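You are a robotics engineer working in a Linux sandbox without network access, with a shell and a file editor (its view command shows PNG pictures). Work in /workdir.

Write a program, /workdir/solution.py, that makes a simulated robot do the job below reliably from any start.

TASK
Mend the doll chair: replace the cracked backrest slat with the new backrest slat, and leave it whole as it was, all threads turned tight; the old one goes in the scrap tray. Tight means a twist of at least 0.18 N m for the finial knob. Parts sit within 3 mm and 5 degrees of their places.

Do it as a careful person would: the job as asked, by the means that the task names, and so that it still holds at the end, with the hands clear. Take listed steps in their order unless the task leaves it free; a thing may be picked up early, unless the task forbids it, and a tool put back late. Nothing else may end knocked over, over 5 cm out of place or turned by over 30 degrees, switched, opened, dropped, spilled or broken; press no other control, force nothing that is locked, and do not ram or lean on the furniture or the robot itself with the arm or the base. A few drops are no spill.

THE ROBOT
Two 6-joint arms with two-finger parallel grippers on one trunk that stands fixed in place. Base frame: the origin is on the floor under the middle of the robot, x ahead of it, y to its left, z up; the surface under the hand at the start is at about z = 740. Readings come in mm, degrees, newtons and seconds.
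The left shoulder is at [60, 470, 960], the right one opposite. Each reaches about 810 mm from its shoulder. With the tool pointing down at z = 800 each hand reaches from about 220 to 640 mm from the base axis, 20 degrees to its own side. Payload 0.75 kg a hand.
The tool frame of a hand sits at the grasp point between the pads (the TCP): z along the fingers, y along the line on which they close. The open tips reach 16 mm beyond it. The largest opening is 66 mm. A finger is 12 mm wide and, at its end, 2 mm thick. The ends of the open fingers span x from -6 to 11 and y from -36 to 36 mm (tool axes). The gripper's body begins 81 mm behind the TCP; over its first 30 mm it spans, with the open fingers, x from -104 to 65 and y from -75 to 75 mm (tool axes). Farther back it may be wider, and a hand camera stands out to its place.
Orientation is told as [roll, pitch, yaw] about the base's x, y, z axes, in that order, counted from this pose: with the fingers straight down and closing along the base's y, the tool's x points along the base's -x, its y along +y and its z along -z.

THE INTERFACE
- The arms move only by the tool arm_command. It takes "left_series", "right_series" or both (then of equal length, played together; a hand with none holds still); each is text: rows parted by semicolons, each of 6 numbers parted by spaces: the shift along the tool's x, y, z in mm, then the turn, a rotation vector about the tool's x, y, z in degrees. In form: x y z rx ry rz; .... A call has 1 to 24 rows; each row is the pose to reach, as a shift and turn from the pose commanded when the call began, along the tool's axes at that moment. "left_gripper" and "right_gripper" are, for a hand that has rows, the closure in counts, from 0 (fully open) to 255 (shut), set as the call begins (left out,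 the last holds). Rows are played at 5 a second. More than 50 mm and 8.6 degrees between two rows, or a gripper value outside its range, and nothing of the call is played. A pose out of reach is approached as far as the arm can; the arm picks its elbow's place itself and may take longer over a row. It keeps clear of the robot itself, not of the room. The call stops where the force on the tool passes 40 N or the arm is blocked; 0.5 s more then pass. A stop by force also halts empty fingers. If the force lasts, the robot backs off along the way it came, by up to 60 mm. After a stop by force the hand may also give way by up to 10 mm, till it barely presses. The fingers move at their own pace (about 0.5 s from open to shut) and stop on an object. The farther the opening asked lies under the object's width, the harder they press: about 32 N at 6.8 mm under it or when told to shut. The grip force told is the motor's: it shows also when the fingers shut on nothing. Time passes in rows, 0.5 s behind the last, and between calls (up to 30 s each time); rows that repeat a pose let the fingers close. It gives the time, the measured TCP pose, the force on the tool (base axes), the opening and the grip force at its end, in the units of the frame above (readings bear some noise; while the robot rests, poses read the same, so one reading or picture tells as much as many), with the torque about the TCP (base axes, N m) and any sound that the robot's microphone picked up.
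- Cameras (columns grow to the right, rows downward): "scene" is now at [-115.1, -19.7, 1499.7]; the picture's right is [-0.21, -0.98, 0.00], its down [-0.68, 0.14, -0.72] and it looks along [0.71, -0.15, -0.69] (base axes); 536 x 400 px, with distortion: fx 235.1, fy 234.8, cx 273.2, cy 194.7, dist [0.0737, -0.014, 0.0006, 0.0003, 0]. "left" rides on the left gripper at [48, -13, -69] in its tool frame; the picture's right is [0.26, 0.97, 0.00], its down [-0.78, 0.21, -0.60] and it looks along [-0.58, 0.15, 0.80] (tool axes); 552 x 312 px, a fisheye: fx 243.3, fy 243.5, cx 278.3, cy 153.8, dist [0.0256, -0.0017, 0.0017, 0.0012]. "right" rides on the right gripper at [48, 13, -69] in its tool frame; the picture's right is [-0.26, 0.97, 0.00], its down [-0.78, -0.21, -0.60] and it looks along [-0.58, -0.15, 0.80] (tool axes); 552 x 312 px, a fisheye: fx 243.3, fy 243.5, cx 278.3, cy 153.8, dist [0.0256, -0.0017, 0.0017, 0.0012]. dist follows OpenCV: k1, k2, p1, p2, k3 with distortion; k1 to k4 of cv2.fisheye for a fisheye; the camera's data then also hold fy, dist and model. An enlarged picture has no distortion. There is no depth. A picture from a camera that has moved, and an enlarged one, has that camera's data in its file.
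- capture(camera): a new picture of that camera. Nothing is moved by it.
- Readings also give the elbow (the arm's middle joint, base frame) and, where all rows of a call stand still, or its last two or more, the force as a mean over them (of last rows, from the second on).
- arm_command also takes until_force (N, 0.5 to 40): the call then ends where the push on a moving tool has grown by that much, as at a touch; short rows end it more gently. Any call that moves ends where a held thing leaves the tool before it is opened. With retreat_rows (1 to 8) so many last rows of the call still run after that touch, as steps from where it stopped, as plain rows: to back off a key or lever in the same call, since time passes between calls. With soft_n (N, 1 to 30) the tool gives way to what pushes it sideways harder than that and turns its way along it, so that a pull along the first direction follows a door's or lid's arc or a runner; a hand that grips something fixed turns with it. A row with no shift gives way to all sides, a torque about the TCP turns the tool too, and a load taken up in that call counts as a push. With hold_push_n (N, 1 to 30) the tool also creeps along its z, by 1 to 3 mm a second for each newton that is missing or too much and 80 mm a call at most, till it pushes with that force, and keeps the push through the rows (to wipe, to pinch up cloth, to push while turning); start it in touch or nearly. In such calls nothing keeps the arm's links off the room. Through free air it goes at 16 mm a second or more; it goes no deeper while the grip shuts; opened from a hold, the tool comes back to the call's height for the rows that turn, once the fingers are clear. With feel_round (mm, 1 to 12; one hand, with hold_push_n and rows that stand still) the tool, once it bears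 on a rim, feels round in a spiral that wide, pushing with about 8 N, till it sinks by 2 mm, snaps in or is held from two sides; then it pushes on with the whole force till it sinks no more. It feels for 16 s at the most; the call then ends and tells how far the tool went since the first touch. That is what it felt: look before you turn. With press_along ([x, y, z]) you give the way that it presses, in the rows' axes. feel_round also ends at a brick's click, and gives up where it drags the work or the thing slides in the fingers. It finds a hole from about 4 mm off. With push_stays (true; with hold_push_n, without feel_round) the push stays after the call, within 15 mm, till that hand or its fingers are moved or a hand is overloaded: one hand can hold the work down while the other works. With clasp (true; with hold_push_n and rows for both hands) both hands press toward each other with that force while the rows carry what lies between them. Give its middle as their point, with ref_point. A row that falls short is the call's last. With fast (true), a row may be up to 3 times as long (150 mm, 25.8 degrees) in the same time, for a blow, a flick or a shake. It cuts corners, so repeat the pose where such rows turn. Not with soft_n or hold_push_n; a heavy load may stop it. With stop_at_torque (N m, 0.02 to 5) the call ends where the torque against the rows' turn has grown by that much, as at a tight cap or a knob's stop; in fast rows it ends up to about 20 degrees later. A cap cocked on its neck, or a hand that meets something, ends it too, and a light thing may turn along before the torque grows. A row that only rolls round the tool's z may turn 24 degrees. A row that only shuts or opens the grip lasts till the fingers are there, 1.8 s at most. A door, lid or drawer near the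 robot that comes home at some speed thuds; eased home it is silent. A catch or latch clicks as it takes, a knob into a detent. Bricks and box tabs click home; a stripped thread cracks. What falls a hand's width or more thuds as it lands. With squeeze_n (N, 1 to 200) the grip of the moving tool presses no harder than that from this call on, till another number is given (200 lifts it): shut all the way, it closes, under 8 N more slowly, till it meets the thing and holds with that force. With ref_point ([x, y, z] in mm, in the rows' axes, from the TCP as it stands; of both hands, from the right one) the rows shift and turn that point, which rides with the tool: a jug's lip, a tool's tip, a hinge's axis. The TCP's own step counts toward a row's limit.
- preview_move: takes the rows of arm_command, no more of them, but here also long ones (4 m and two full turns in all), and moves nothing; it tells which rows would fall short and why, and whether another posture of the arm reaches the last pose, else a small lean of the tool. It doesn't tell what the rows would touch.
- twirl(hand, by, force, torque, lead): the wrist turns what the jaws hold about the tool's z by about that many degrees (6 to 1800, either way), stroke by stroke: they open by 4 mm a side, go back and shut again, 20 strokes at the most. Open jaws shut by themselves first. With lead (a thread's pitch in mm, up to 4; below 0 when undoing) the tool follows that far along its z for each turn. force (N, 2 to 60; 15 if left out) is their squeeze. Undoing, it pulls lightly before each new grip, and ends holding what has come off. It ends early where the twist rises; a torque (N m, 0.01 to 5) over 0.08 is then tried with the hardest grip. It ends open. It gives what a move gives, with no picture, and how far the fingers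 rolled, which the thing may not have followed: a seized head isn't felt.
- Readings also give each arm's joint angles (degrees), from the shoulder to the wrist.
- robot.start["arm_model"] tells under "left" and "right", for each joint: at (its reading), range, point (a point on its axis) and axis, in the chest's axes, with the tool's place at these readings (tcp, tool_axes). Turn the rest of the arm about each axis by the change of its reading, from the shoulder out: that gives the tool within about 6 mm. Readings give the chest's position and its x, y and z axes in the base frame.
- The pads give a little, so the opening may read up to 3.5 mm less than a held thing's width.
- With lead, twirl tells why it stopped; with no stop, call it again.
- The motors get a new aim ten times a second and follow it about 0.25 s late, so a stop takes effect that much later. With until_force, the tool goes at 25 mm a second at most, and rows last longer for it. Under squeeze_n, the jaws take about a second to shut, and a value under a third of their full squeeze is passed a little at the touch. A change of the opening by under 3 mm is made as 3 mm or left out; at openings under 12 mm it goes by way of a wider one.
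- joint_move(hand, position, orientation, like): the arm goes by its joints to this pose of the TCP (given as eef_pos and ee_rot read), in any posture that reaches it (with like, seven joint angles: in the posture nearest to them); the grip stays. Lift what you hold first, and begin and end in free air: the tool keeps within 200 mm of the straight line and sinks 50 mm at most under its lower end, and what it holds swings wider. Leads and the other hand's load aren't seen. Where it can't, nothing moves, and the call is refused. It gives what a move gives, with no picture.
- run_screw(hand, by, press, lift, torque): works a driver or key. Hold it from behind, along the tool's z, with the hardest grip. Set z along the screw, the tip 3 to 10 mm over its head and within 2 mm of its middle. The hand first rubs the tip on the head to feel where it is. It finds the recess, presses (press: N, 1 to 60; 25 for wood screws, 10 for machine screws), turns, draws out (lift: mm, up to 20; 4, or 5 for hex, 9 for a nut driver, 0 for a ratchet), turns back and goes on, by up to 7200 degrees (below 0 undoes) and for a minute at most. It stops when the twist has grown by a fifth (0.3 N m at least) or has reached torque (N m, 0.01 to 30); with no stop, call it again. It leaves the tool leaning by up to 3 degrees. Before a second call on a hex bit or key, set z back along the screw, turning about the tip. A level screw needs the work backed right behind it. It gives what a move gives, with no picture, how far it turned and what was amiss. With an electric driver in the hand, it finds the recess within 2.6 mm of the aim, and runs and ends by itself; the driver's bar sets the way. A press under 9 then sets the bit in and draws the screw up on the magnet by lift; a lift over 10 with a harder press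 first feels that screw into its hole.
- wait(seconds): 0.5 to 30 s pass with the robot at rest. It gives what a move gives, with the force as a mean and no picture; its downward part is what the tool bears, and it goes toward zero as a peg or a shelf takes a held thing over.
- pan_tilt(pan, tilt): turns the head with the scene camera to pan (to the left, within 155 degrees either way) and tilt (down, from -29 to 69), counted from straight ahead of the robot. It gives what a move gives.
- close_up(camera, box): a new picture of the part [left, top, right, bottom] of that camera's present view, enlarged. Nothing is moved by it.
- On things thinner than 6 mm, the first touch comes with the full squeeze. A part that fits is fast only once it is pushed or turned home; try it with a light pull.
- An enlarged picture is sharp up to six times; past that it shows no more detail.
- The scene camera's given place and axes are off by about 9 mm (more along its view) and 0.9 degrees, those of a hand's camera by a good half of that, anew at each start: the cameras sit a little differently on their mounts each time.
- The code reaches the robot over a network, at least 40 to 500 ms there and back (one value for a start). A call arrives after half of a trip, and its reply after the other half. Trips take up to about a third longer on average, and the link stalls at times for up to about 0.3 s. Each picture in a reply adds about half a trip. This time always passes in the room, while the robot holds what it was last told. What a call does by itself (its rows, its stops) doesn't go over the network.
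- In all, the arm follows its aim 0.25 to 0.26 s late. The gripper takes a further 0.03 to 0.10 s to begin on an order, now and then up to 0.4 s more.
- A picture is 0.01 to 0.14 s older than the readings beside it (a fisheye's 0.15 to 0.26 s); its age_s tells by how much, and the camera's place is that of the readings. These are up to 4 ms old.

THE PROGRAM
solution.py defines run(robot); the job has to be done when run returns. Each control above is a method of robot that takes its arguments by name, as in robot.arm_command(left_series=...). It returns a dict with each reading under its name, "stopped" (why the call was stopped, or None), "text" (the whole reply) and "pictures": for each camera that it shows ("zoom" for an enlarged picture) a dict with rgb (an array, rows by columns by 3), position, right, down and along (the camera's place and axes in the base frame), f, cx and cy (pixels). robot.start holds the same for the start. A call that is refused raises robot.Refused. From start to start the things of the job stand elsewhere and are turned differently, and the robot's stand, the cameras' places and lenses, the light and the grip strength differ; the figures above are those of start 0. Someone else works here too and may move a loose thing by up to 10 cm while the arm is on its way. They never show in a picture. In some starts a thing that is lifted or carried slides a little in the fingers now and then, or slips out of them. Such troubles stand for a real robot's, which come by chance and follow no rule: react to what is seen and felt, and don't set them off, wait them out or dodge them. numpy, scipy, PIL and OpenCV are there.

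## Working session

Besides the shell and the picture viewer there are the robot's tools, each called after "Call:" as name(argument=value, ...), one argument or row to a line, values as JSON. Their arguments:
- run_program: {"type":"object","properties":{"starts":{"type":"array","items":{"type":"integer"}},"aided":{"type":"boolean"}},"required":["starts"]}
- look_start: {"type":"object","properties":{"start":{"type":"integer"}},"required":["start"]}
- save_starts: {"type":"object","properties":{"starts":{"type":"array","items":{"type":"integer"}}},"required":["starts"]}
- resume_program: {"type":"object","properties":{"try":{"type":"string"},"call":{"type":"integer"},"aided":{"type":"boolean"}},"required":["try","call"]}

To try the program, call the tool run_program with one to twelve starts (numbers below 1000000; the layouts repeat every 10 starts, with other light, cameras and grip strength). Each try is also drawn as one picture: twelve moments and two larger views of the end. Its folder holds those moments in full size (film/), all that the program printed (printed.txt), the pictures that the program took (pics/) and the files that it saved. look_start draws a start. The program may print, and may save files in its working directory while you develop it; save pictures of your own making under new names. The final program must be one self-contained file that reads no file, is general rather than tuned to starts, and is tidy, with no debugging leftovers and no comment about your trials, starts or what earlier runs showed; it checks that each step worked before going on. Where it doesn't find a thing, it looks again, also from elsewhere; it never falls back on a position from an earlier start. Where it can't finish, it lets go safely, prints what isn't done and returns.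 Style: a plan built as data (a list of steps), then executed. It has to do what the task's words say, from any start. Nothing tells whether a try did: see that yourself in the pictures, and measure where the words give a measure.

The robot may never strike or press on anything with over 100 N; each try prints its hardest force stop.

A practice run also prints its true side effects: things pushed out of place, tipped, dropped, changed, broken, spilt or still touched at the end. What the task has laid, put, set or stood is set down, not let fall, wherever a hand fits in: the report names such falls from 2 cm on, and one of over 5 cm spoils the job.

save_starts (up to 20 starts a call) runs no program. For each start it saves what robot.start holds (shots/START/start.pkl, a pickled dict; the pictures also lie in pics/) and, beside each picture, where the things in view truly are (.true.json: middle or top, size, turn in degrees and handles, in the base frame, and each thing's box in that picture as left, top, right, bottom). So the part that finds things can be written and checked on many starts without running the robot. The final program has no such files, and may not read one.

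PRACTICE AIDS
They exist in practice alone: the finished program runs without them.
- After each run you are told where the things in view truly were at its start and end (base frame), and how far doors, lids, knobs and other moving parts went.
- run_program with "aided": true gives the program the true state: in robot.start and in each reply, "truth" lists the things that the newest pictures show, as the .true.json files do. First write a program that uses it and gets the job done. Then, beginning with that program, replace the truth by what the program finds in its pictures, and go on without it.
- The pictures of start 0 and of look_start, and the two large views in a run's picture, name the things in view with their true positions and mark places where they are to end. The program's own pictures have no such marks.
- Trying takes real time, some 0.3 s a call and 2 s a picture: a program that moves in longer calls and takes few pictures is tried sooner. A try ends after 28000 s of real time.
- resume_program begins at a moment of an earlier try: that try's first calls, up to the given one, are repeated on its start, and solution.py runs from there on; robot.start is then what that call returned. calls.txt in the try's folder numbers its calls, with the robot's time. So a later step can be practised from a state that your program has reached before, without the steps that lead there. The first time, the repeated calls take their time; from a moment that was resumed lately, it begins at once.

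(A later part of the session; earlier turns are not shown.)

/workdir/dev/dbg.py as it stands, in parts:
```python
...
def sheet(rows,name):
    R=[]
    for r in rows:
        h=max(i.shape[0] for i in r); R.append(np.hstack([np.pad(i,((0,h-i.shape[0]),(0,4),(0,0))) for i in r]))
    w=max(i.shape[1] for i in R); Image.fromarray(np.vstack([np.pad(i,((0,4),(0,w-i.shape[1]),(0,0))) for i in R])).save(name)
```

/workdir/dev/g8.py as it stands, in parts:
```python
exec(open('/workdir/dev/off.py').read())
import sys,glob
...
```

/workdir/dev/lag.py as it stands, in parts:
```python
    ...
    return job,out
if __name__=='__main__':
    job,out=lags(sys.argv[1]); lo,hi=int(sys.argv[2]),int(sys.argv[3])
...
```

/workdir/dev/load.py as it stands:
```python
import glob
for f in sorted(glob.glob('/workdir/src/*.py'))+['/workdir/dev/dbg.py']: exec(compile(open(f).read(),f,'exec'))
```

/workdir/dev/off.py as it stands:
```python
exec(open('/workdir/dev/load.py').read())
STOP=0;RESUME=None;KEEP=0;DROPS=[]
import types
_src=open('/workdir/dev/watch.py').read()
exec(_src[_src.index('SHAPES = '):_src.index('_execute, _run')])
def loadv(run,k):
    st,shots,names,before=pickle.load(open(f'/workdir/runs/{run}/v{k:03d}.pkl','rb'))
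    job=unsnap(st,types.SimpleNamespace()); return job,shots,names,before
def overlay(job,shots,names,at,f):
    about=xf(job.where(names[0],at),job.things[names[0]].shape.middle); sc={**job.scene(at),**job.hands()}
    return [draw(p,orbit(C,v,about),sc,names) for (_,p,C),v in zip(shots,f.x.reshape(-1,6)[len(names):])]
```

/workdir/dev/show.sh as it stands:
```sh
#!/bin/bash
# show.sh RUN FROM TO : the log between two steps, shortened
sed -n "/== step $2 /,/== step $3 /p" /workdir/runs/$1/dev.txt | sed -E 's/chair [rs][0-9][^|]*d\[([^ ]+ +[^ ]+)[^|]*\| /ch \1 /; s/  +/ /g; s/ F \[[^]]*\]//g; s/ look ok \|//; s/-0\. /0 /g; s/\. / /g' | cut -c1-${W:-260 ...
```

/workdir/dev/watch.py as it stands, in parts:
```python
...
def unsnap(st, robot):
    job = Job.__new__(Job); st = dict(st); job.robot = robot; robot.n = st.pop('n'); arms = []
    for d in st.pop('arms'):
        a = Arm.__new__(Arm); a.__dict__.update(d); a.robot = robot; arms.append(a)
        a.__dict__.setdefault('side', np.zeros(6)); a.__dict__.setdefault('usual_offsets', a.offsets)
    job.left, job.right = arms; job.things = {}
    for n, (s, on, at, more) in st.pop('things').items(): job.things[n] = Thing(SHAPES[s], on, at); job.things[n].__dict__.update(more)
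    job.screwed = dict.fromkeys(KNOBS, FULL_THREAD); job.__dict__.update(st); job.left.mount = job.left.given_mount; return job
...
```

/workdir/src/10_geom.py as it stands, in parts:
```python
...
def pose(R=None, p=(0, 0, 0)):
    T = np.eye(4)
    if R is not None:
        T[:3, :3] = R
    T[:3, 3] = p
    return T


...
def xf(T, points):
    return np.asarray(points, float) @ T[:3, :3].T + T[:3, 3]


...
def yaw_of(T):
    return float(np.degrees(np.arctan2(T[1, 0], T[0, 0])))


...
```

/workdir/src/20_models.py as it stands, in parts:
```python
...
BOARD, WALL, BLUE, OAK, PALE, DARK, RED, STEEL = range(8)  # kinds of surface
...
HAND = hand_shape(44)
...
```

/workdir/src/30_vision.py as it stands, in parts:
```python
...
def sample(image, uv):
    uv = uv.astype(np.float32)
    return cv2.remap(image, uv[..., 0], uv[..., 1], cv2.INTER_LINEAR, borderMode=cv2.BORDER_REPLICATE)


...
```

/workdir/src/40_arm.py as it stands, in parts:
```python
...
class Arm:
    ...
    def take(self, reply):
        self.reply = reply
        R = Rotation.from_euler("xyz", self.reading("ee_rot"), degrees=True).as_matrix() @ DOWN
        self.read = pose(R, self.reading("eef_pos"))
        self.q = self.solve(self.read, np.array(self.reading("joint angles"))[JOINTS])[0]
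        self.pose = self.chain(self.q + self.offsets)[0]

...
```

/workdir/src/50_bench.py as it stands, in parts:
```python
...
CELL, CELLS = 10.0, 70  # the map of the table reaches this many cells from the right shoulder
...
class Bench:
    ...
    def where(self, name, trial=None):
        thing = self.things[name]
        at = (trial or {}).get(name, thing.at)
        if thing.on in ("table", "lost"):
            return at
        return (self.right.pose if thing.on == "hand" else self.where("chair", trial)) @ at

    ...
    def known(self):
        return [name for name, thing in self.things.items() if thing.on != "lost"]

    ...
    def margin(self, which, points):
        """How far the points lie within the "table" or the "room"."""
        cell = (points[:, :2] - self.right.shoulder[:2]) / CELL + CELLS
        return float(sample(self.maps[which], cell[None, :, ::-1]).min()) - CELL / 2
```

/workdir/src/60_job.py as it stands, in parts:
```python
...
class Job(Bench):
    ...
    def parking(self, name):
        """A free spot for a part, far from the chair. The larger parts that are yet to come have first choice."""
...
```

View /workdir/pics/s.png

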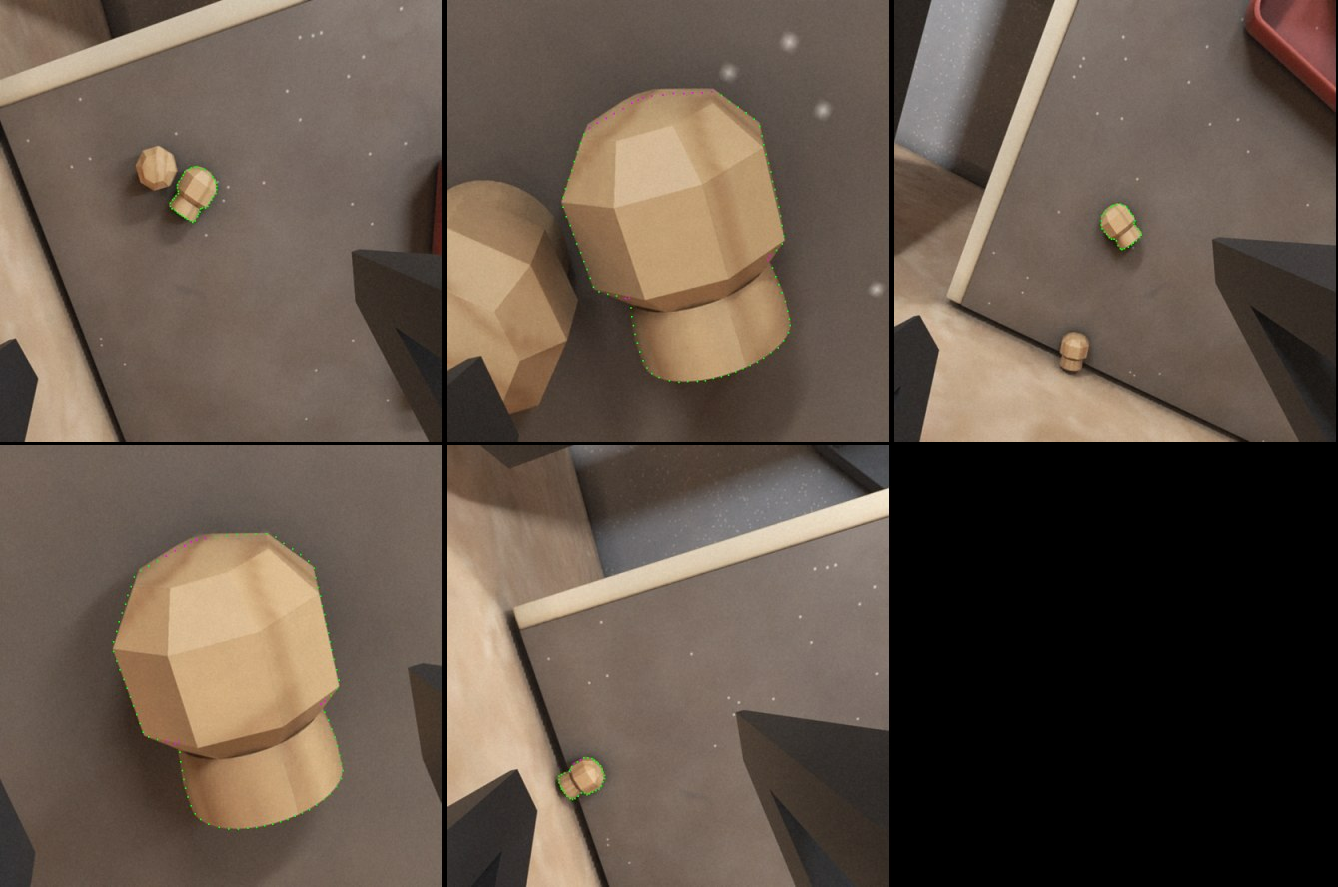

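View /workdir/runs/035_start58/film.png

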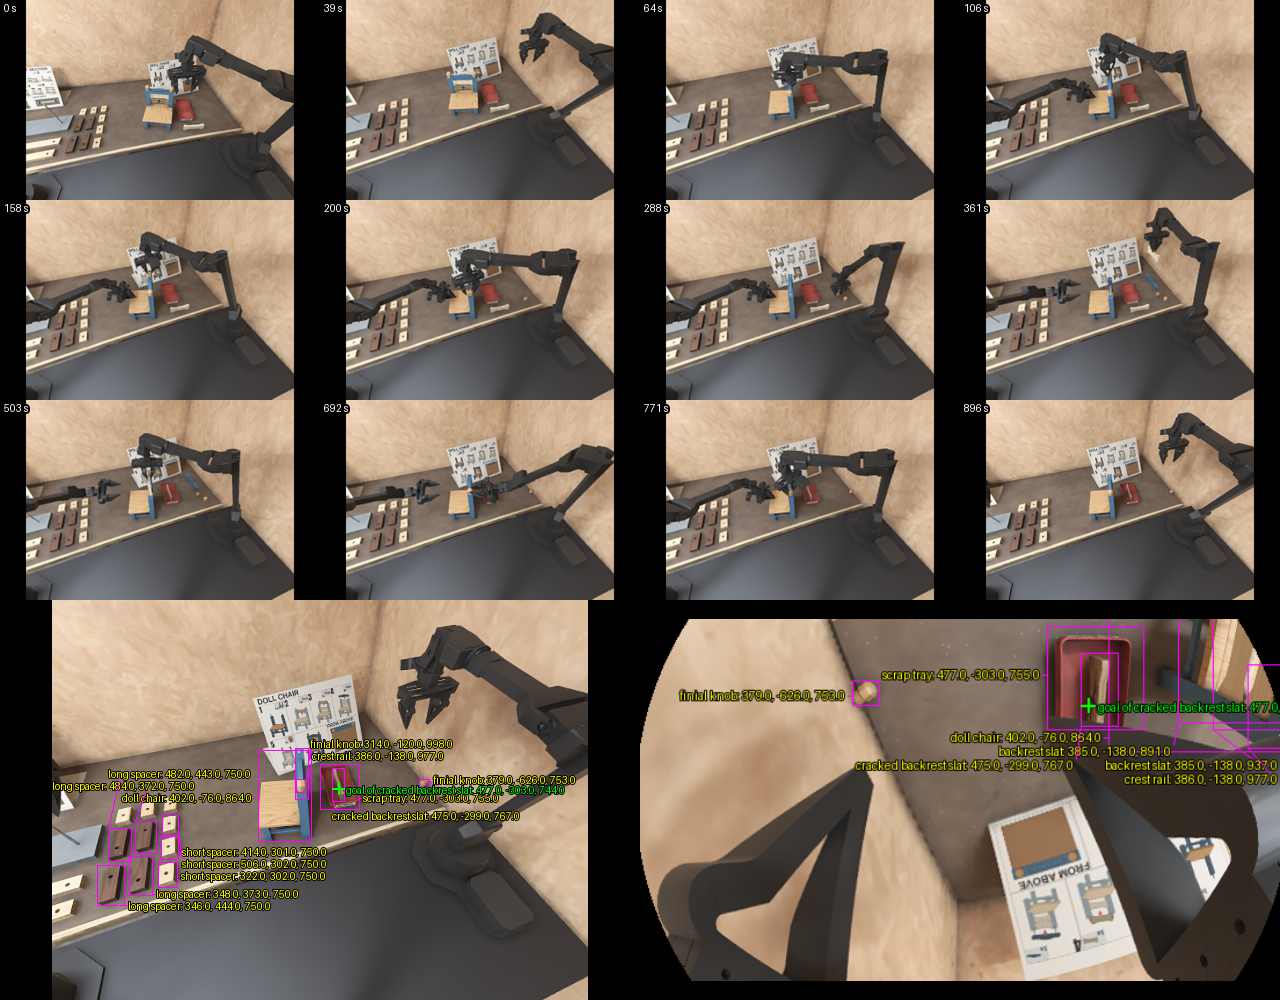

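```bash
cd /workdir; W=170 dev/show.sh 035_start56 9 10 | cut -c1-190; W=170 dev/show.sh 035_start56 13 14 | cut -c1-190;  W=170 dev/show.sh 035_start57 13 14 | cut -c1-190; W=170 dev/show.sh 035_start59 10 11 | cut -c1-190; python3 - <<'EOF'
import pickle,glob
for d in sorted(glob.glob('/workdir/runs/0[23]*_start*')):
    try: L=pickle.load(open(f'{d}/log.pkl','rb'))
    except Exception: continue
    for i,(n,name,kw,r) in enumerate(L):
        if r.get('stopped') and 'left the tool' in r['stopped']: print(d[-11:],n,r['right_eef_pos'],'from',L[i-1][3].get('right_eef_pos'),r['stopped'][:18],len(kw['right_series'].split(';')))
EOF
```

```text
== step 9 call 170 t 325 real 939 done: lay the rail aside
 v035 c175 t332 ch -0.7 0.5 sound slat r57/60,s38/52,l85/85 d[0.2 -0.6 0.2 -0.8 0.1 0 ] rel[0.2 -0.6 174.2 -0.8 0.1 0 ]
 settle 3 [ 0.3 -0.3 -1.3 0 -0.1 0 ]; sink [-0.4 0.3 1.3 0.1 0 -0.2]
 v036 c185 t350 ch 0.7 -0.8 sound slat r47/47,s35/49,l68/100 d[1.4 -0.5 0.3 0.1 -0.1 -0.1] rel[0.2 -0.5 259.3 -0.1 -0.4 0.2]
 [call 188 t 356.9 STOP stopped in row 7 (right hand): the held thing left the tool; the commanded pose is now the measured one heard: thud | stopped in row 7 (right hand
could not lay the sound slat aside: the right arm was stopped: stopped in row 7 (right hand): the held thing left the tool; the commanded pose is now the measured one
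 sight left 0.9
 v037 c200 t378 look FAIL | ch -0.7 0.1 sound slat r64/106,s10/37,l1/48 d[1.2 -1.1 -15.8 2.6 -0.3 -0.3] rel[1.2 -1.1 158.2 2.6 -0.3 -0.3]
 v038 c204 t378 look FAIL | ch 0 0 sound slat r64/106,s10/37,l1/49 d[1.2 -1.1 -16.3 2.5 -0.9 -0.4] rel[1.2 -1.1 157.7 2.5 -0.9 -0.4]
 v039 c206 t386 search15 ok | sound slat r68/70 d[-12.2 3.2 1.1 -0.1 0.3 6.2]
 v040 c209 t390 sound slat r163/168 d[1.3 2.4 0.4 0.3 0.3 -0.1]
 settle 1 [-0.2 0.1 2.3 -0.1 -0.3 -0.1]; sink [ 1.5 1.1 2.5 0 -0.5 -0.2]
 v041 c218 t405 sound slat r77/80,s81/86 d[1.2 -0.4 -5.7 -0.1 0.5 -0.2]
 settle 2 [ 0.6 0 2.1 0 -0.5 -0.1]; sink [ 1.1 1.7 4.1 0 -0.6 -0.2]
 v042 c224 t415 sound slat r149/155 d[-2 0.1 0.3 0.1 0.4 -0.1]

== step 10 call 224 t 415 real 1092 done: lay the sound slat aside
== step 13 call 329 t 582 real 1385 done: put the sound slat back
 v062 c331 t586 search15 ok | rail r64/64 d[-2.4 1.6 0.9 -0.6 0 0 ]
 v063 c334 t591 rail r194/194 d[-0.1 1.6 1 0 0.4 -0.1]
 settle 1 [ 0.1 1.5 2.7 0.1 -0.4 -0.1]; sink [ 0.6 2.1 2.7 0.2 -0.4 -0.3]
 [call 338 t 600.4 STOP stopped in row 9 (right hand): the held thing left the tool; the commanded pose is now the measured one stopped in row 9 (right hand): the held th
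could not put the rail back: the right arm was stopped: stopped in row 9 (right hand): the held thing left the tool; the commanded pose is now the measured one
 sight left 0.92
 v064 c351 t624 look FAIL | ch 0 0.6 rail r83/177,s45/76,l0/143 d[-0.5 0 -13.8 0.5 -0.1 -0.2] rel[-0.5 0 207.2 0.5 -0.1 -0.2]
 v065 c355 t624 look FAIL | ch 0.4 0.4 rail r86/175,s44/76,l0/143 d[-0.2 0 -13.6 0.7 -0.2 -0.2] rel[-0.2 0 207.4 0.7 -0.2 -0.2]
 v066 c357 t631 search15 ok | rail r79/79 d[0.1 -1.5 2.2 -0.5 0.2 1.1]
 v067 c360 t636 rail r192/192 d[0 1.9 0.2 0.1 0.5 0 ]
 settle 1 [ 0.1 0.3 1.3 -0.1 -0.2 -0.2]; sink [ 1.6 1.4 3.2 0.3 -0.3 -0.3]
 v068 c370 t652 ch 0.7 0.5 rail r114/121,s45/47,l147/160 d[-0.6 0.2 -0.2 0 -0.1 -0.1] rel[1.2 -0.3 265.1 1.5 0.6 0.3]
 settle 5 [ 0.3 1.2 1 -0.1 -0.4 0 ]; sink [-0.9 1.8 -1.1 0 0 0 ]
 v069 c379 t667 ch -0.2 -0.4 rail r120/121,s27/34,l147/164 d[0.5 0.1 0 0.1 0.1 0 ] rel[1.8 -1.1 251.9 0.3 -0.1 0 ]
 settle 4 [-0.4 0 -0.1 0 0 -0.1]; sink [ 0.2 0.5 1.3 0.2 -0.2 -0.1]
 v070 c388 t680 ch -0.2 0.2 rail r119/125,s29/37,l159/165 d[0.1 -0.1 -3.3 0 0.3 -0.1] rel[0 -0.8 250.9 -0.1 0.3 -0.2]
 sink [ 0.4 0.7 1.7 0.1 -0.2 -0.1]
 v071 c392 t683 ch -0.3 -0.2 rail r118/124,s31/36,l158/165 d[-0.1 0 -0.1 0 -0.3 0 ] rel[0.1 -1 238.2 0.1 0 -0.1]
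 sink [ 0.5 0.5 5.7 0.2 -0.2 -0.3]
 v072 c398 t689 ch -1 0.7 rail r166/182,s49/67,l133/142 d[0.3 -1 -0.1 -0.1 0 -0.1] rel[0.3 -1 220.9 -0.1 0 -0.1]

== step 14 call 398 t 689 real 1511 done: put the rail back
== step 13 call 290 t 612 real 1369 done: put the sound slat back
 v057 c292 t618 search15 ok | rail r75/80 d[5.2 -0.6 0.1 0 -0.1 0.1]
 v058 c295 t623 look FAIL | rail r10/195 d[0 0.7 -0.1 0 0 -1.6]
 v059 c296 t623 search25 ok | rail r69/95 d[33.4 -21 -1.2 0 -0.2 -2.1]
 settle 3 [ 0.3 0.3 1.1 -0.1 -0.2 0.2]; sink [ 0.7 2.1 -0.4 0 0 -0.1]
 v060 c308 t649 ch 1.6 1 rail r96/128,s42/48,l56/146 d[0.9 0.2 -1.1 0 -0.1 0.7] rel[0.2 -0.2 271.8 0.3 0.2 1.1]
 settle 5 [ 0.2 -0.4 -0.3 -0.1 -0.2 0 ]; sink [ 0.4 0.1 0.6 -0.2 -0.2 0.1]
 v061 c317 t668 ch -0.3 0.5 rail r102/130,s45/46,l78/163 d[7 0 0 0 0 -0.1] rel[6.9 -0.1 253.3 0.1 0.6 0 ]
 settle 5 [-0.5 0.9 0 0 -0.1 0 ]; sink [-0.6 1 0.4 0 -0.1 -0.1]
 v062 c327 t690 ch 0 -0.2 rail r109/130,s45/46,l90/163 d[7.8 0 0 0 0.1 -0.1] rel[8.6 -0.7 253.1 0 0.5 -0.2]
 settle 5 [-0.8 0.1 -0.5 0 -0.1 0 ]; sink [-0.7 0.4 2 -0.1 0 0 ]
 v063 c337 t712 ch 0.2 0.6 rail r126/127,s56/58,l127/149 d[22.8 -0.1 0 0 -0.1 -0.1] rel[24.3 -0.6 254.7 0 0.5 -0.2]
 settle 3 [ 0.3 0 -0.8 -0.1 0.1 -0.1]; sink [ 0.9 0.6 0.3 -0.1 -0.1 0 ]
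 v064 c345 t727 ch -0.4 0 rail r125/128,s57/58,l157/164 d[0.4 -0.1 0.1 -0.1 0.1 -0.1] rel[-0.4 -1 253.2 -0.1 0.7 -0.1]
 sink [ 0.1 0.7 -0.5 -0.2 0.2 0 ]
 v065 c349 t731 ch 0.2 -0.2 rail r129/133,s54/56,l157/162 d[0.1 0 0 -0.1 0.1 0 ] rel[0.3 -0.7 239.5 0 0.5 0 ]
 sink [0 1 1.8 0.1 0.2 0 ]
 v066 c355 t739 ch 0.4 0.4 rail r163/165,s85/85,l135/142 d[0.4 -0.9 0 -0.2 0 0 ] rel[0.4 -0.9 221 -0.2 0 0 ]

== step 14 call 355 t 739 real 1523 done: put the rail back
== step 10 call 200 t 419 real 1072 done: lay the sound slat aside
 v039 c205 t426 ch -0.1 -0.1 cracked slat r85/102,s20/27,l62/85 d[0.3 1.4 -0.2 1.6 0.2 0.1] rel[0.3 1.4 127.8 1.6 0.2 0.1]
 settle 4 [ 0.6 -0.5 0.2 0 -0.1 -0.1]; sink [-0.3 0.6 0.1 0.2 0 -0.4]
 v040 c216 t452 ch 0.1 1.4 cracked slat r67/110,s31/52,l76/77 d[-0.7 0.6 -0.4 -0.2 -0.3 -0.1] rel[0.7 1.3 265.9 1.7 -0.1 0 ]
 v041 c218 t458 search15 FAIL | tray r28/55 d[0.9 2.8 0 -0.1 0.3 0 ]
 v042 c218 t458 search140 FAIL | tray r28/59 d[46.7 2.3 -0.2 -0.1 0.3 1.4]
 v043 c220 t462 search380 ok | tray s51/64 d[-0.2 -0.2 -0.1 0.1 -0.1 -0.1]
 v044 c222 t466 search15 FAIL | tray r5/78 d[35.7 -58.1 0.1 -0.1 0.3 -3.6]
 v045 c222 t466 search140 FAIL | tray r28/71 d[54.3 2.2 0.1 -0.1 0.3 1.4]
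 v046 c224 t471 search380 ok | tray s58/64 d[0.4 -0.2 0 0.1 -0.2 -0.1]
could not put the cracked slat in the scrap tray: the hand's camera does not recognise the tray
 v047 c230 t482 search15 ok | tray r38/40 d[1.2 1 0.1 0 0.2 0.2]
 v048 c234 t487 tray r109/110,s131/164 d[-0.7 0.1 0 0.5 0 -0.1]
 v049 c237 t489 cracked slat r82/110,s71/76 d[-0.5 -0.2 2.2 -0.3 0.8 -0.3]
 settle 2 [ 0.7 0.6 3.9 -0.2 -0.1 0 ]; sink [-1.1 1.1 3.6 -0.2 0.2 -0.3]
 v050 c243 t500 cracked slat r159/165 d[0.1 -0.2 0.1 -0.1 0.2 0 ]

== step 11 call 243 t 500 real 1238 done: put the cracked slat in the scrap tray
025_start22 72 [439.9, -142.2, 1017.4] from [447.6, -150.7, 1017.1] stopped in row 7 ( 7
025_start23 146 [555.9, -556.9, 1056.8] from None stopped in row 8 ( 8
028_start25 181 [402.2, -154.9, 1003.8] from [401.8, -154.8, 955.1] stopped in row 13  24
031_start26 283 [417.3, -293.9, 1067.9] from [399.1, -175.2, 1061.8] stopped in row 5 ( 14
032_start26 433 [535.1, -553.8, 961.7] from [533.3, -550.8, 781.9] stopped in row 7 ( 24
033_start26 236 [388.0, -184.2, 1058.0] from [387.1, -186.4, 1057.7] stopped in row 1 ( 5
034_start34 432 [332.4, -539.8, 1034.4] from [336.5, -537.5, 788.8] stopped in row 10  24
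034_start45 234 [311.1, -320.2, 1046.4] from [309.4, -312.3, 808.7] stopped in row 9 ( 24
035_start56 188 [523.2, -452.0, 880.9] from [524.1, -454.8, 1056.4] stopped in row 7 ( 10
035_start56 338 [519.8, -521.8, 784.5] from [520.0, -520.3, 763.9] stopped in row 9 ( 9
035_start58 337 [386.7, -501.4, 1036.7] from [386.6, -500.8, 789.9] stopped in row 9 ( 24
```

```bash
cd /workdir; cat > dev/top.py <<'EOF'
exec(open('/workdir/dev/off.py').read())
import sys
def top(job,extra=(),k=0.8):
    W,H=int(760*k),int(480*k); 
    ys,xs=np.meshgrid(100-np.arange(W)/k,700-np.arange(H)/k)
    cell=(np.dstack([xs,ys])-job.right.shoulder[:2])/CELL+CELLS
    m=sample(job.maps['table'],cell[...,::-1])-CELL/2
    im=np.where((m>0)[...,None],(110,100,95),(220,200,170)).astype(np.uint8)
    def px(P): return np.round(np.c_[(100-P[:,1])*k,(700-P[:,0])*k]).astype(np.int32)
    col={BLUE:(60,110,200),OAK:(220,170,90),PALE:(250,245,220),RED:(190,50,50),DARK:(20,20,20),STEEL:(200,200,200)}
    for n in job.known():
        for s in job.things[n].shape.solids:
            cv2.fillConvexPoly(im,cv2.convexHull(px(xf(job.where(n),s.points))),col[s.kind])
    for G in extra:
        for s in HAND.solids: cv2.polylines(im,[cv2.convexHull(px(xf(G,s.points)))],True,(0,255,0))
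    return im
def replan(s,run='035'):
    job=unsnap(pickle.load(open(f'/workdir/runs/{run}_start{s}/step04.pkl','rb')),types.SimpleNamespace())
    for n in list(job.to_park):
        job.things[n].on='hand'; P=job.parking(n); job.things[n].on='table'; job.things[n].at=P
    return job
if __name__=='__main__':
    ims=[top(replan(s),k=0.55) for s in range(50,60)]
    sheet([ims[:3],ims[3:6],ims[6:9],ims[9:]],'/workdir/pics/s.png')
EOF
time python3 dev/top.py
```

```text
real	0m6.448s
user	0m6.510s
sys	0m0.073s
```

View /workdir/pics/s.png

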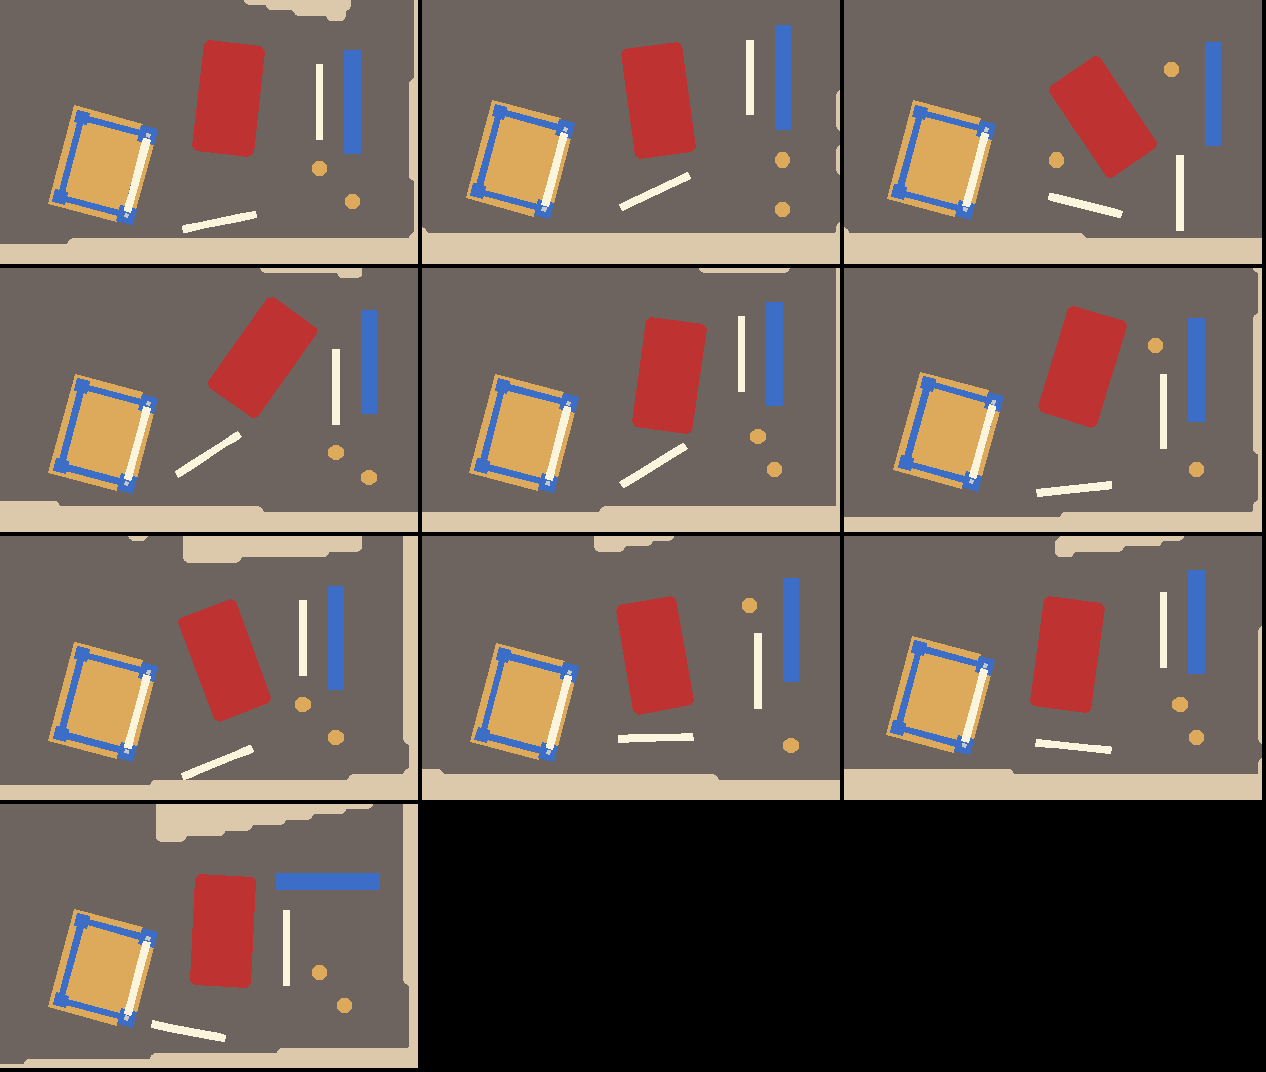

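```bash
cd /workdir; cat > /tmp/a.py <<'EOF'
exec(open('/workdir/dev/off.py').read())
job,shots,names,before=loadv('035_start58',85)
T=job.where('left knob'); print(T[:3,3],yaw_of(T),job.margin('table',T[None,:3,3]),job.margin('room',T[None,:3,3]), job.where('tray')[:3,3])
L=pickle.load(open('/workdir/runs/035_start58/log.pkl','rb'))
for n,name,kw,r in L:
    if n in (466,475):
        job.right.take(r); P=xf(job.right.pose,HAND.skin); print(n,job.right.pose[:3,3],yaw_of(job.right.pose),job.margin('room',P),P[:,1].min())
import json,glob
for s in range(50,60):
    job=unsnap(pickle.load(open(f'/workdir/runs/035_start{s}/step03.pkl','rb')),types.SimpleNamespace())
    print(s,[round(-500-job.margin('table',np.array([[x,-500.,0]]))) for x in (400,450,500)],job.where('tray')[:2,3].round(),job.right.offsets.round(1))
EOF
python3 /tmp/a.py; grep -A1 "v06[56]" runs/035_start50/dev.txt | cut -c1-200
```

```text
[ 386.24 -627.4   739.21] 104.66880694083112 27.8125 37.8125 [ 484.29 -305.5   738.15]
466 [ 369.48 -553.17 1056.24] 136.1235009394089 10.9375 -654.1015168338735
475 [ 398.97 -531.97 1075.06] 127.9210465422903 9.375 -655.8182739176157
50 [-635, -645, -645] [ 522. -315.] [-0.  -0.3  0.3  1.2 -0.7  0.2]
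51 [-625, -659, -655] [ 518. -329.] [ 0.   0.2 -0.8 -0.7 -2.9 -0.4]
52 [-635, -665, -669] [ 488. -370.] [ 0.   0.3 -0.5 -4.6 -0.7 -2.8]
53 [-645, -673, -675] [ 538. -377.] [ 0.   0.2 -0.1 -4.7  1.1 -2.2]
54 [-635, -655, -655] [ 506. -348.] [ 0.  -0.   0.5  1.2 -0.9 -2.5]
55 [-645, -645, -645] [ 521. -333.] [-0.  -0.1 -0.4  3.7  2.4  1.1]
56 [-635, -635, -635] [ 475. -308.] [ 0.  -0.  -0.5  5.4  1.3 -0.9]
57 [-645, -665, -671] [ 484. -322.] [ 0.   0.   0.3 -4.4  0.4 -2.8]
58 [-635, -655, -655] [ 485. -305.] [-0.   0.3 -0.3 -0.8 -1.6 -1.1]
59 [-635, -635, -635] [ 470. -305.] [-0.  -0.2  0.1  6.3  2.2  1.5]
  v065 c333 t641 look FAIL | right knob r0/76 d[0. 0. 0. 0. 0. 0.]
  v066 c334 t641 search25 ok | right knob r30/32 d[-15.  75.7  0.1  0.1 -0.2  1.4]
     settle 3 [ 0.5  0.3 -0.3  0.5 -0.1 -0.3];     sink [-0.1  1.5 -0.1  0.5  0.1 -0.5] F [0.2, -0.1, 0.8]
```

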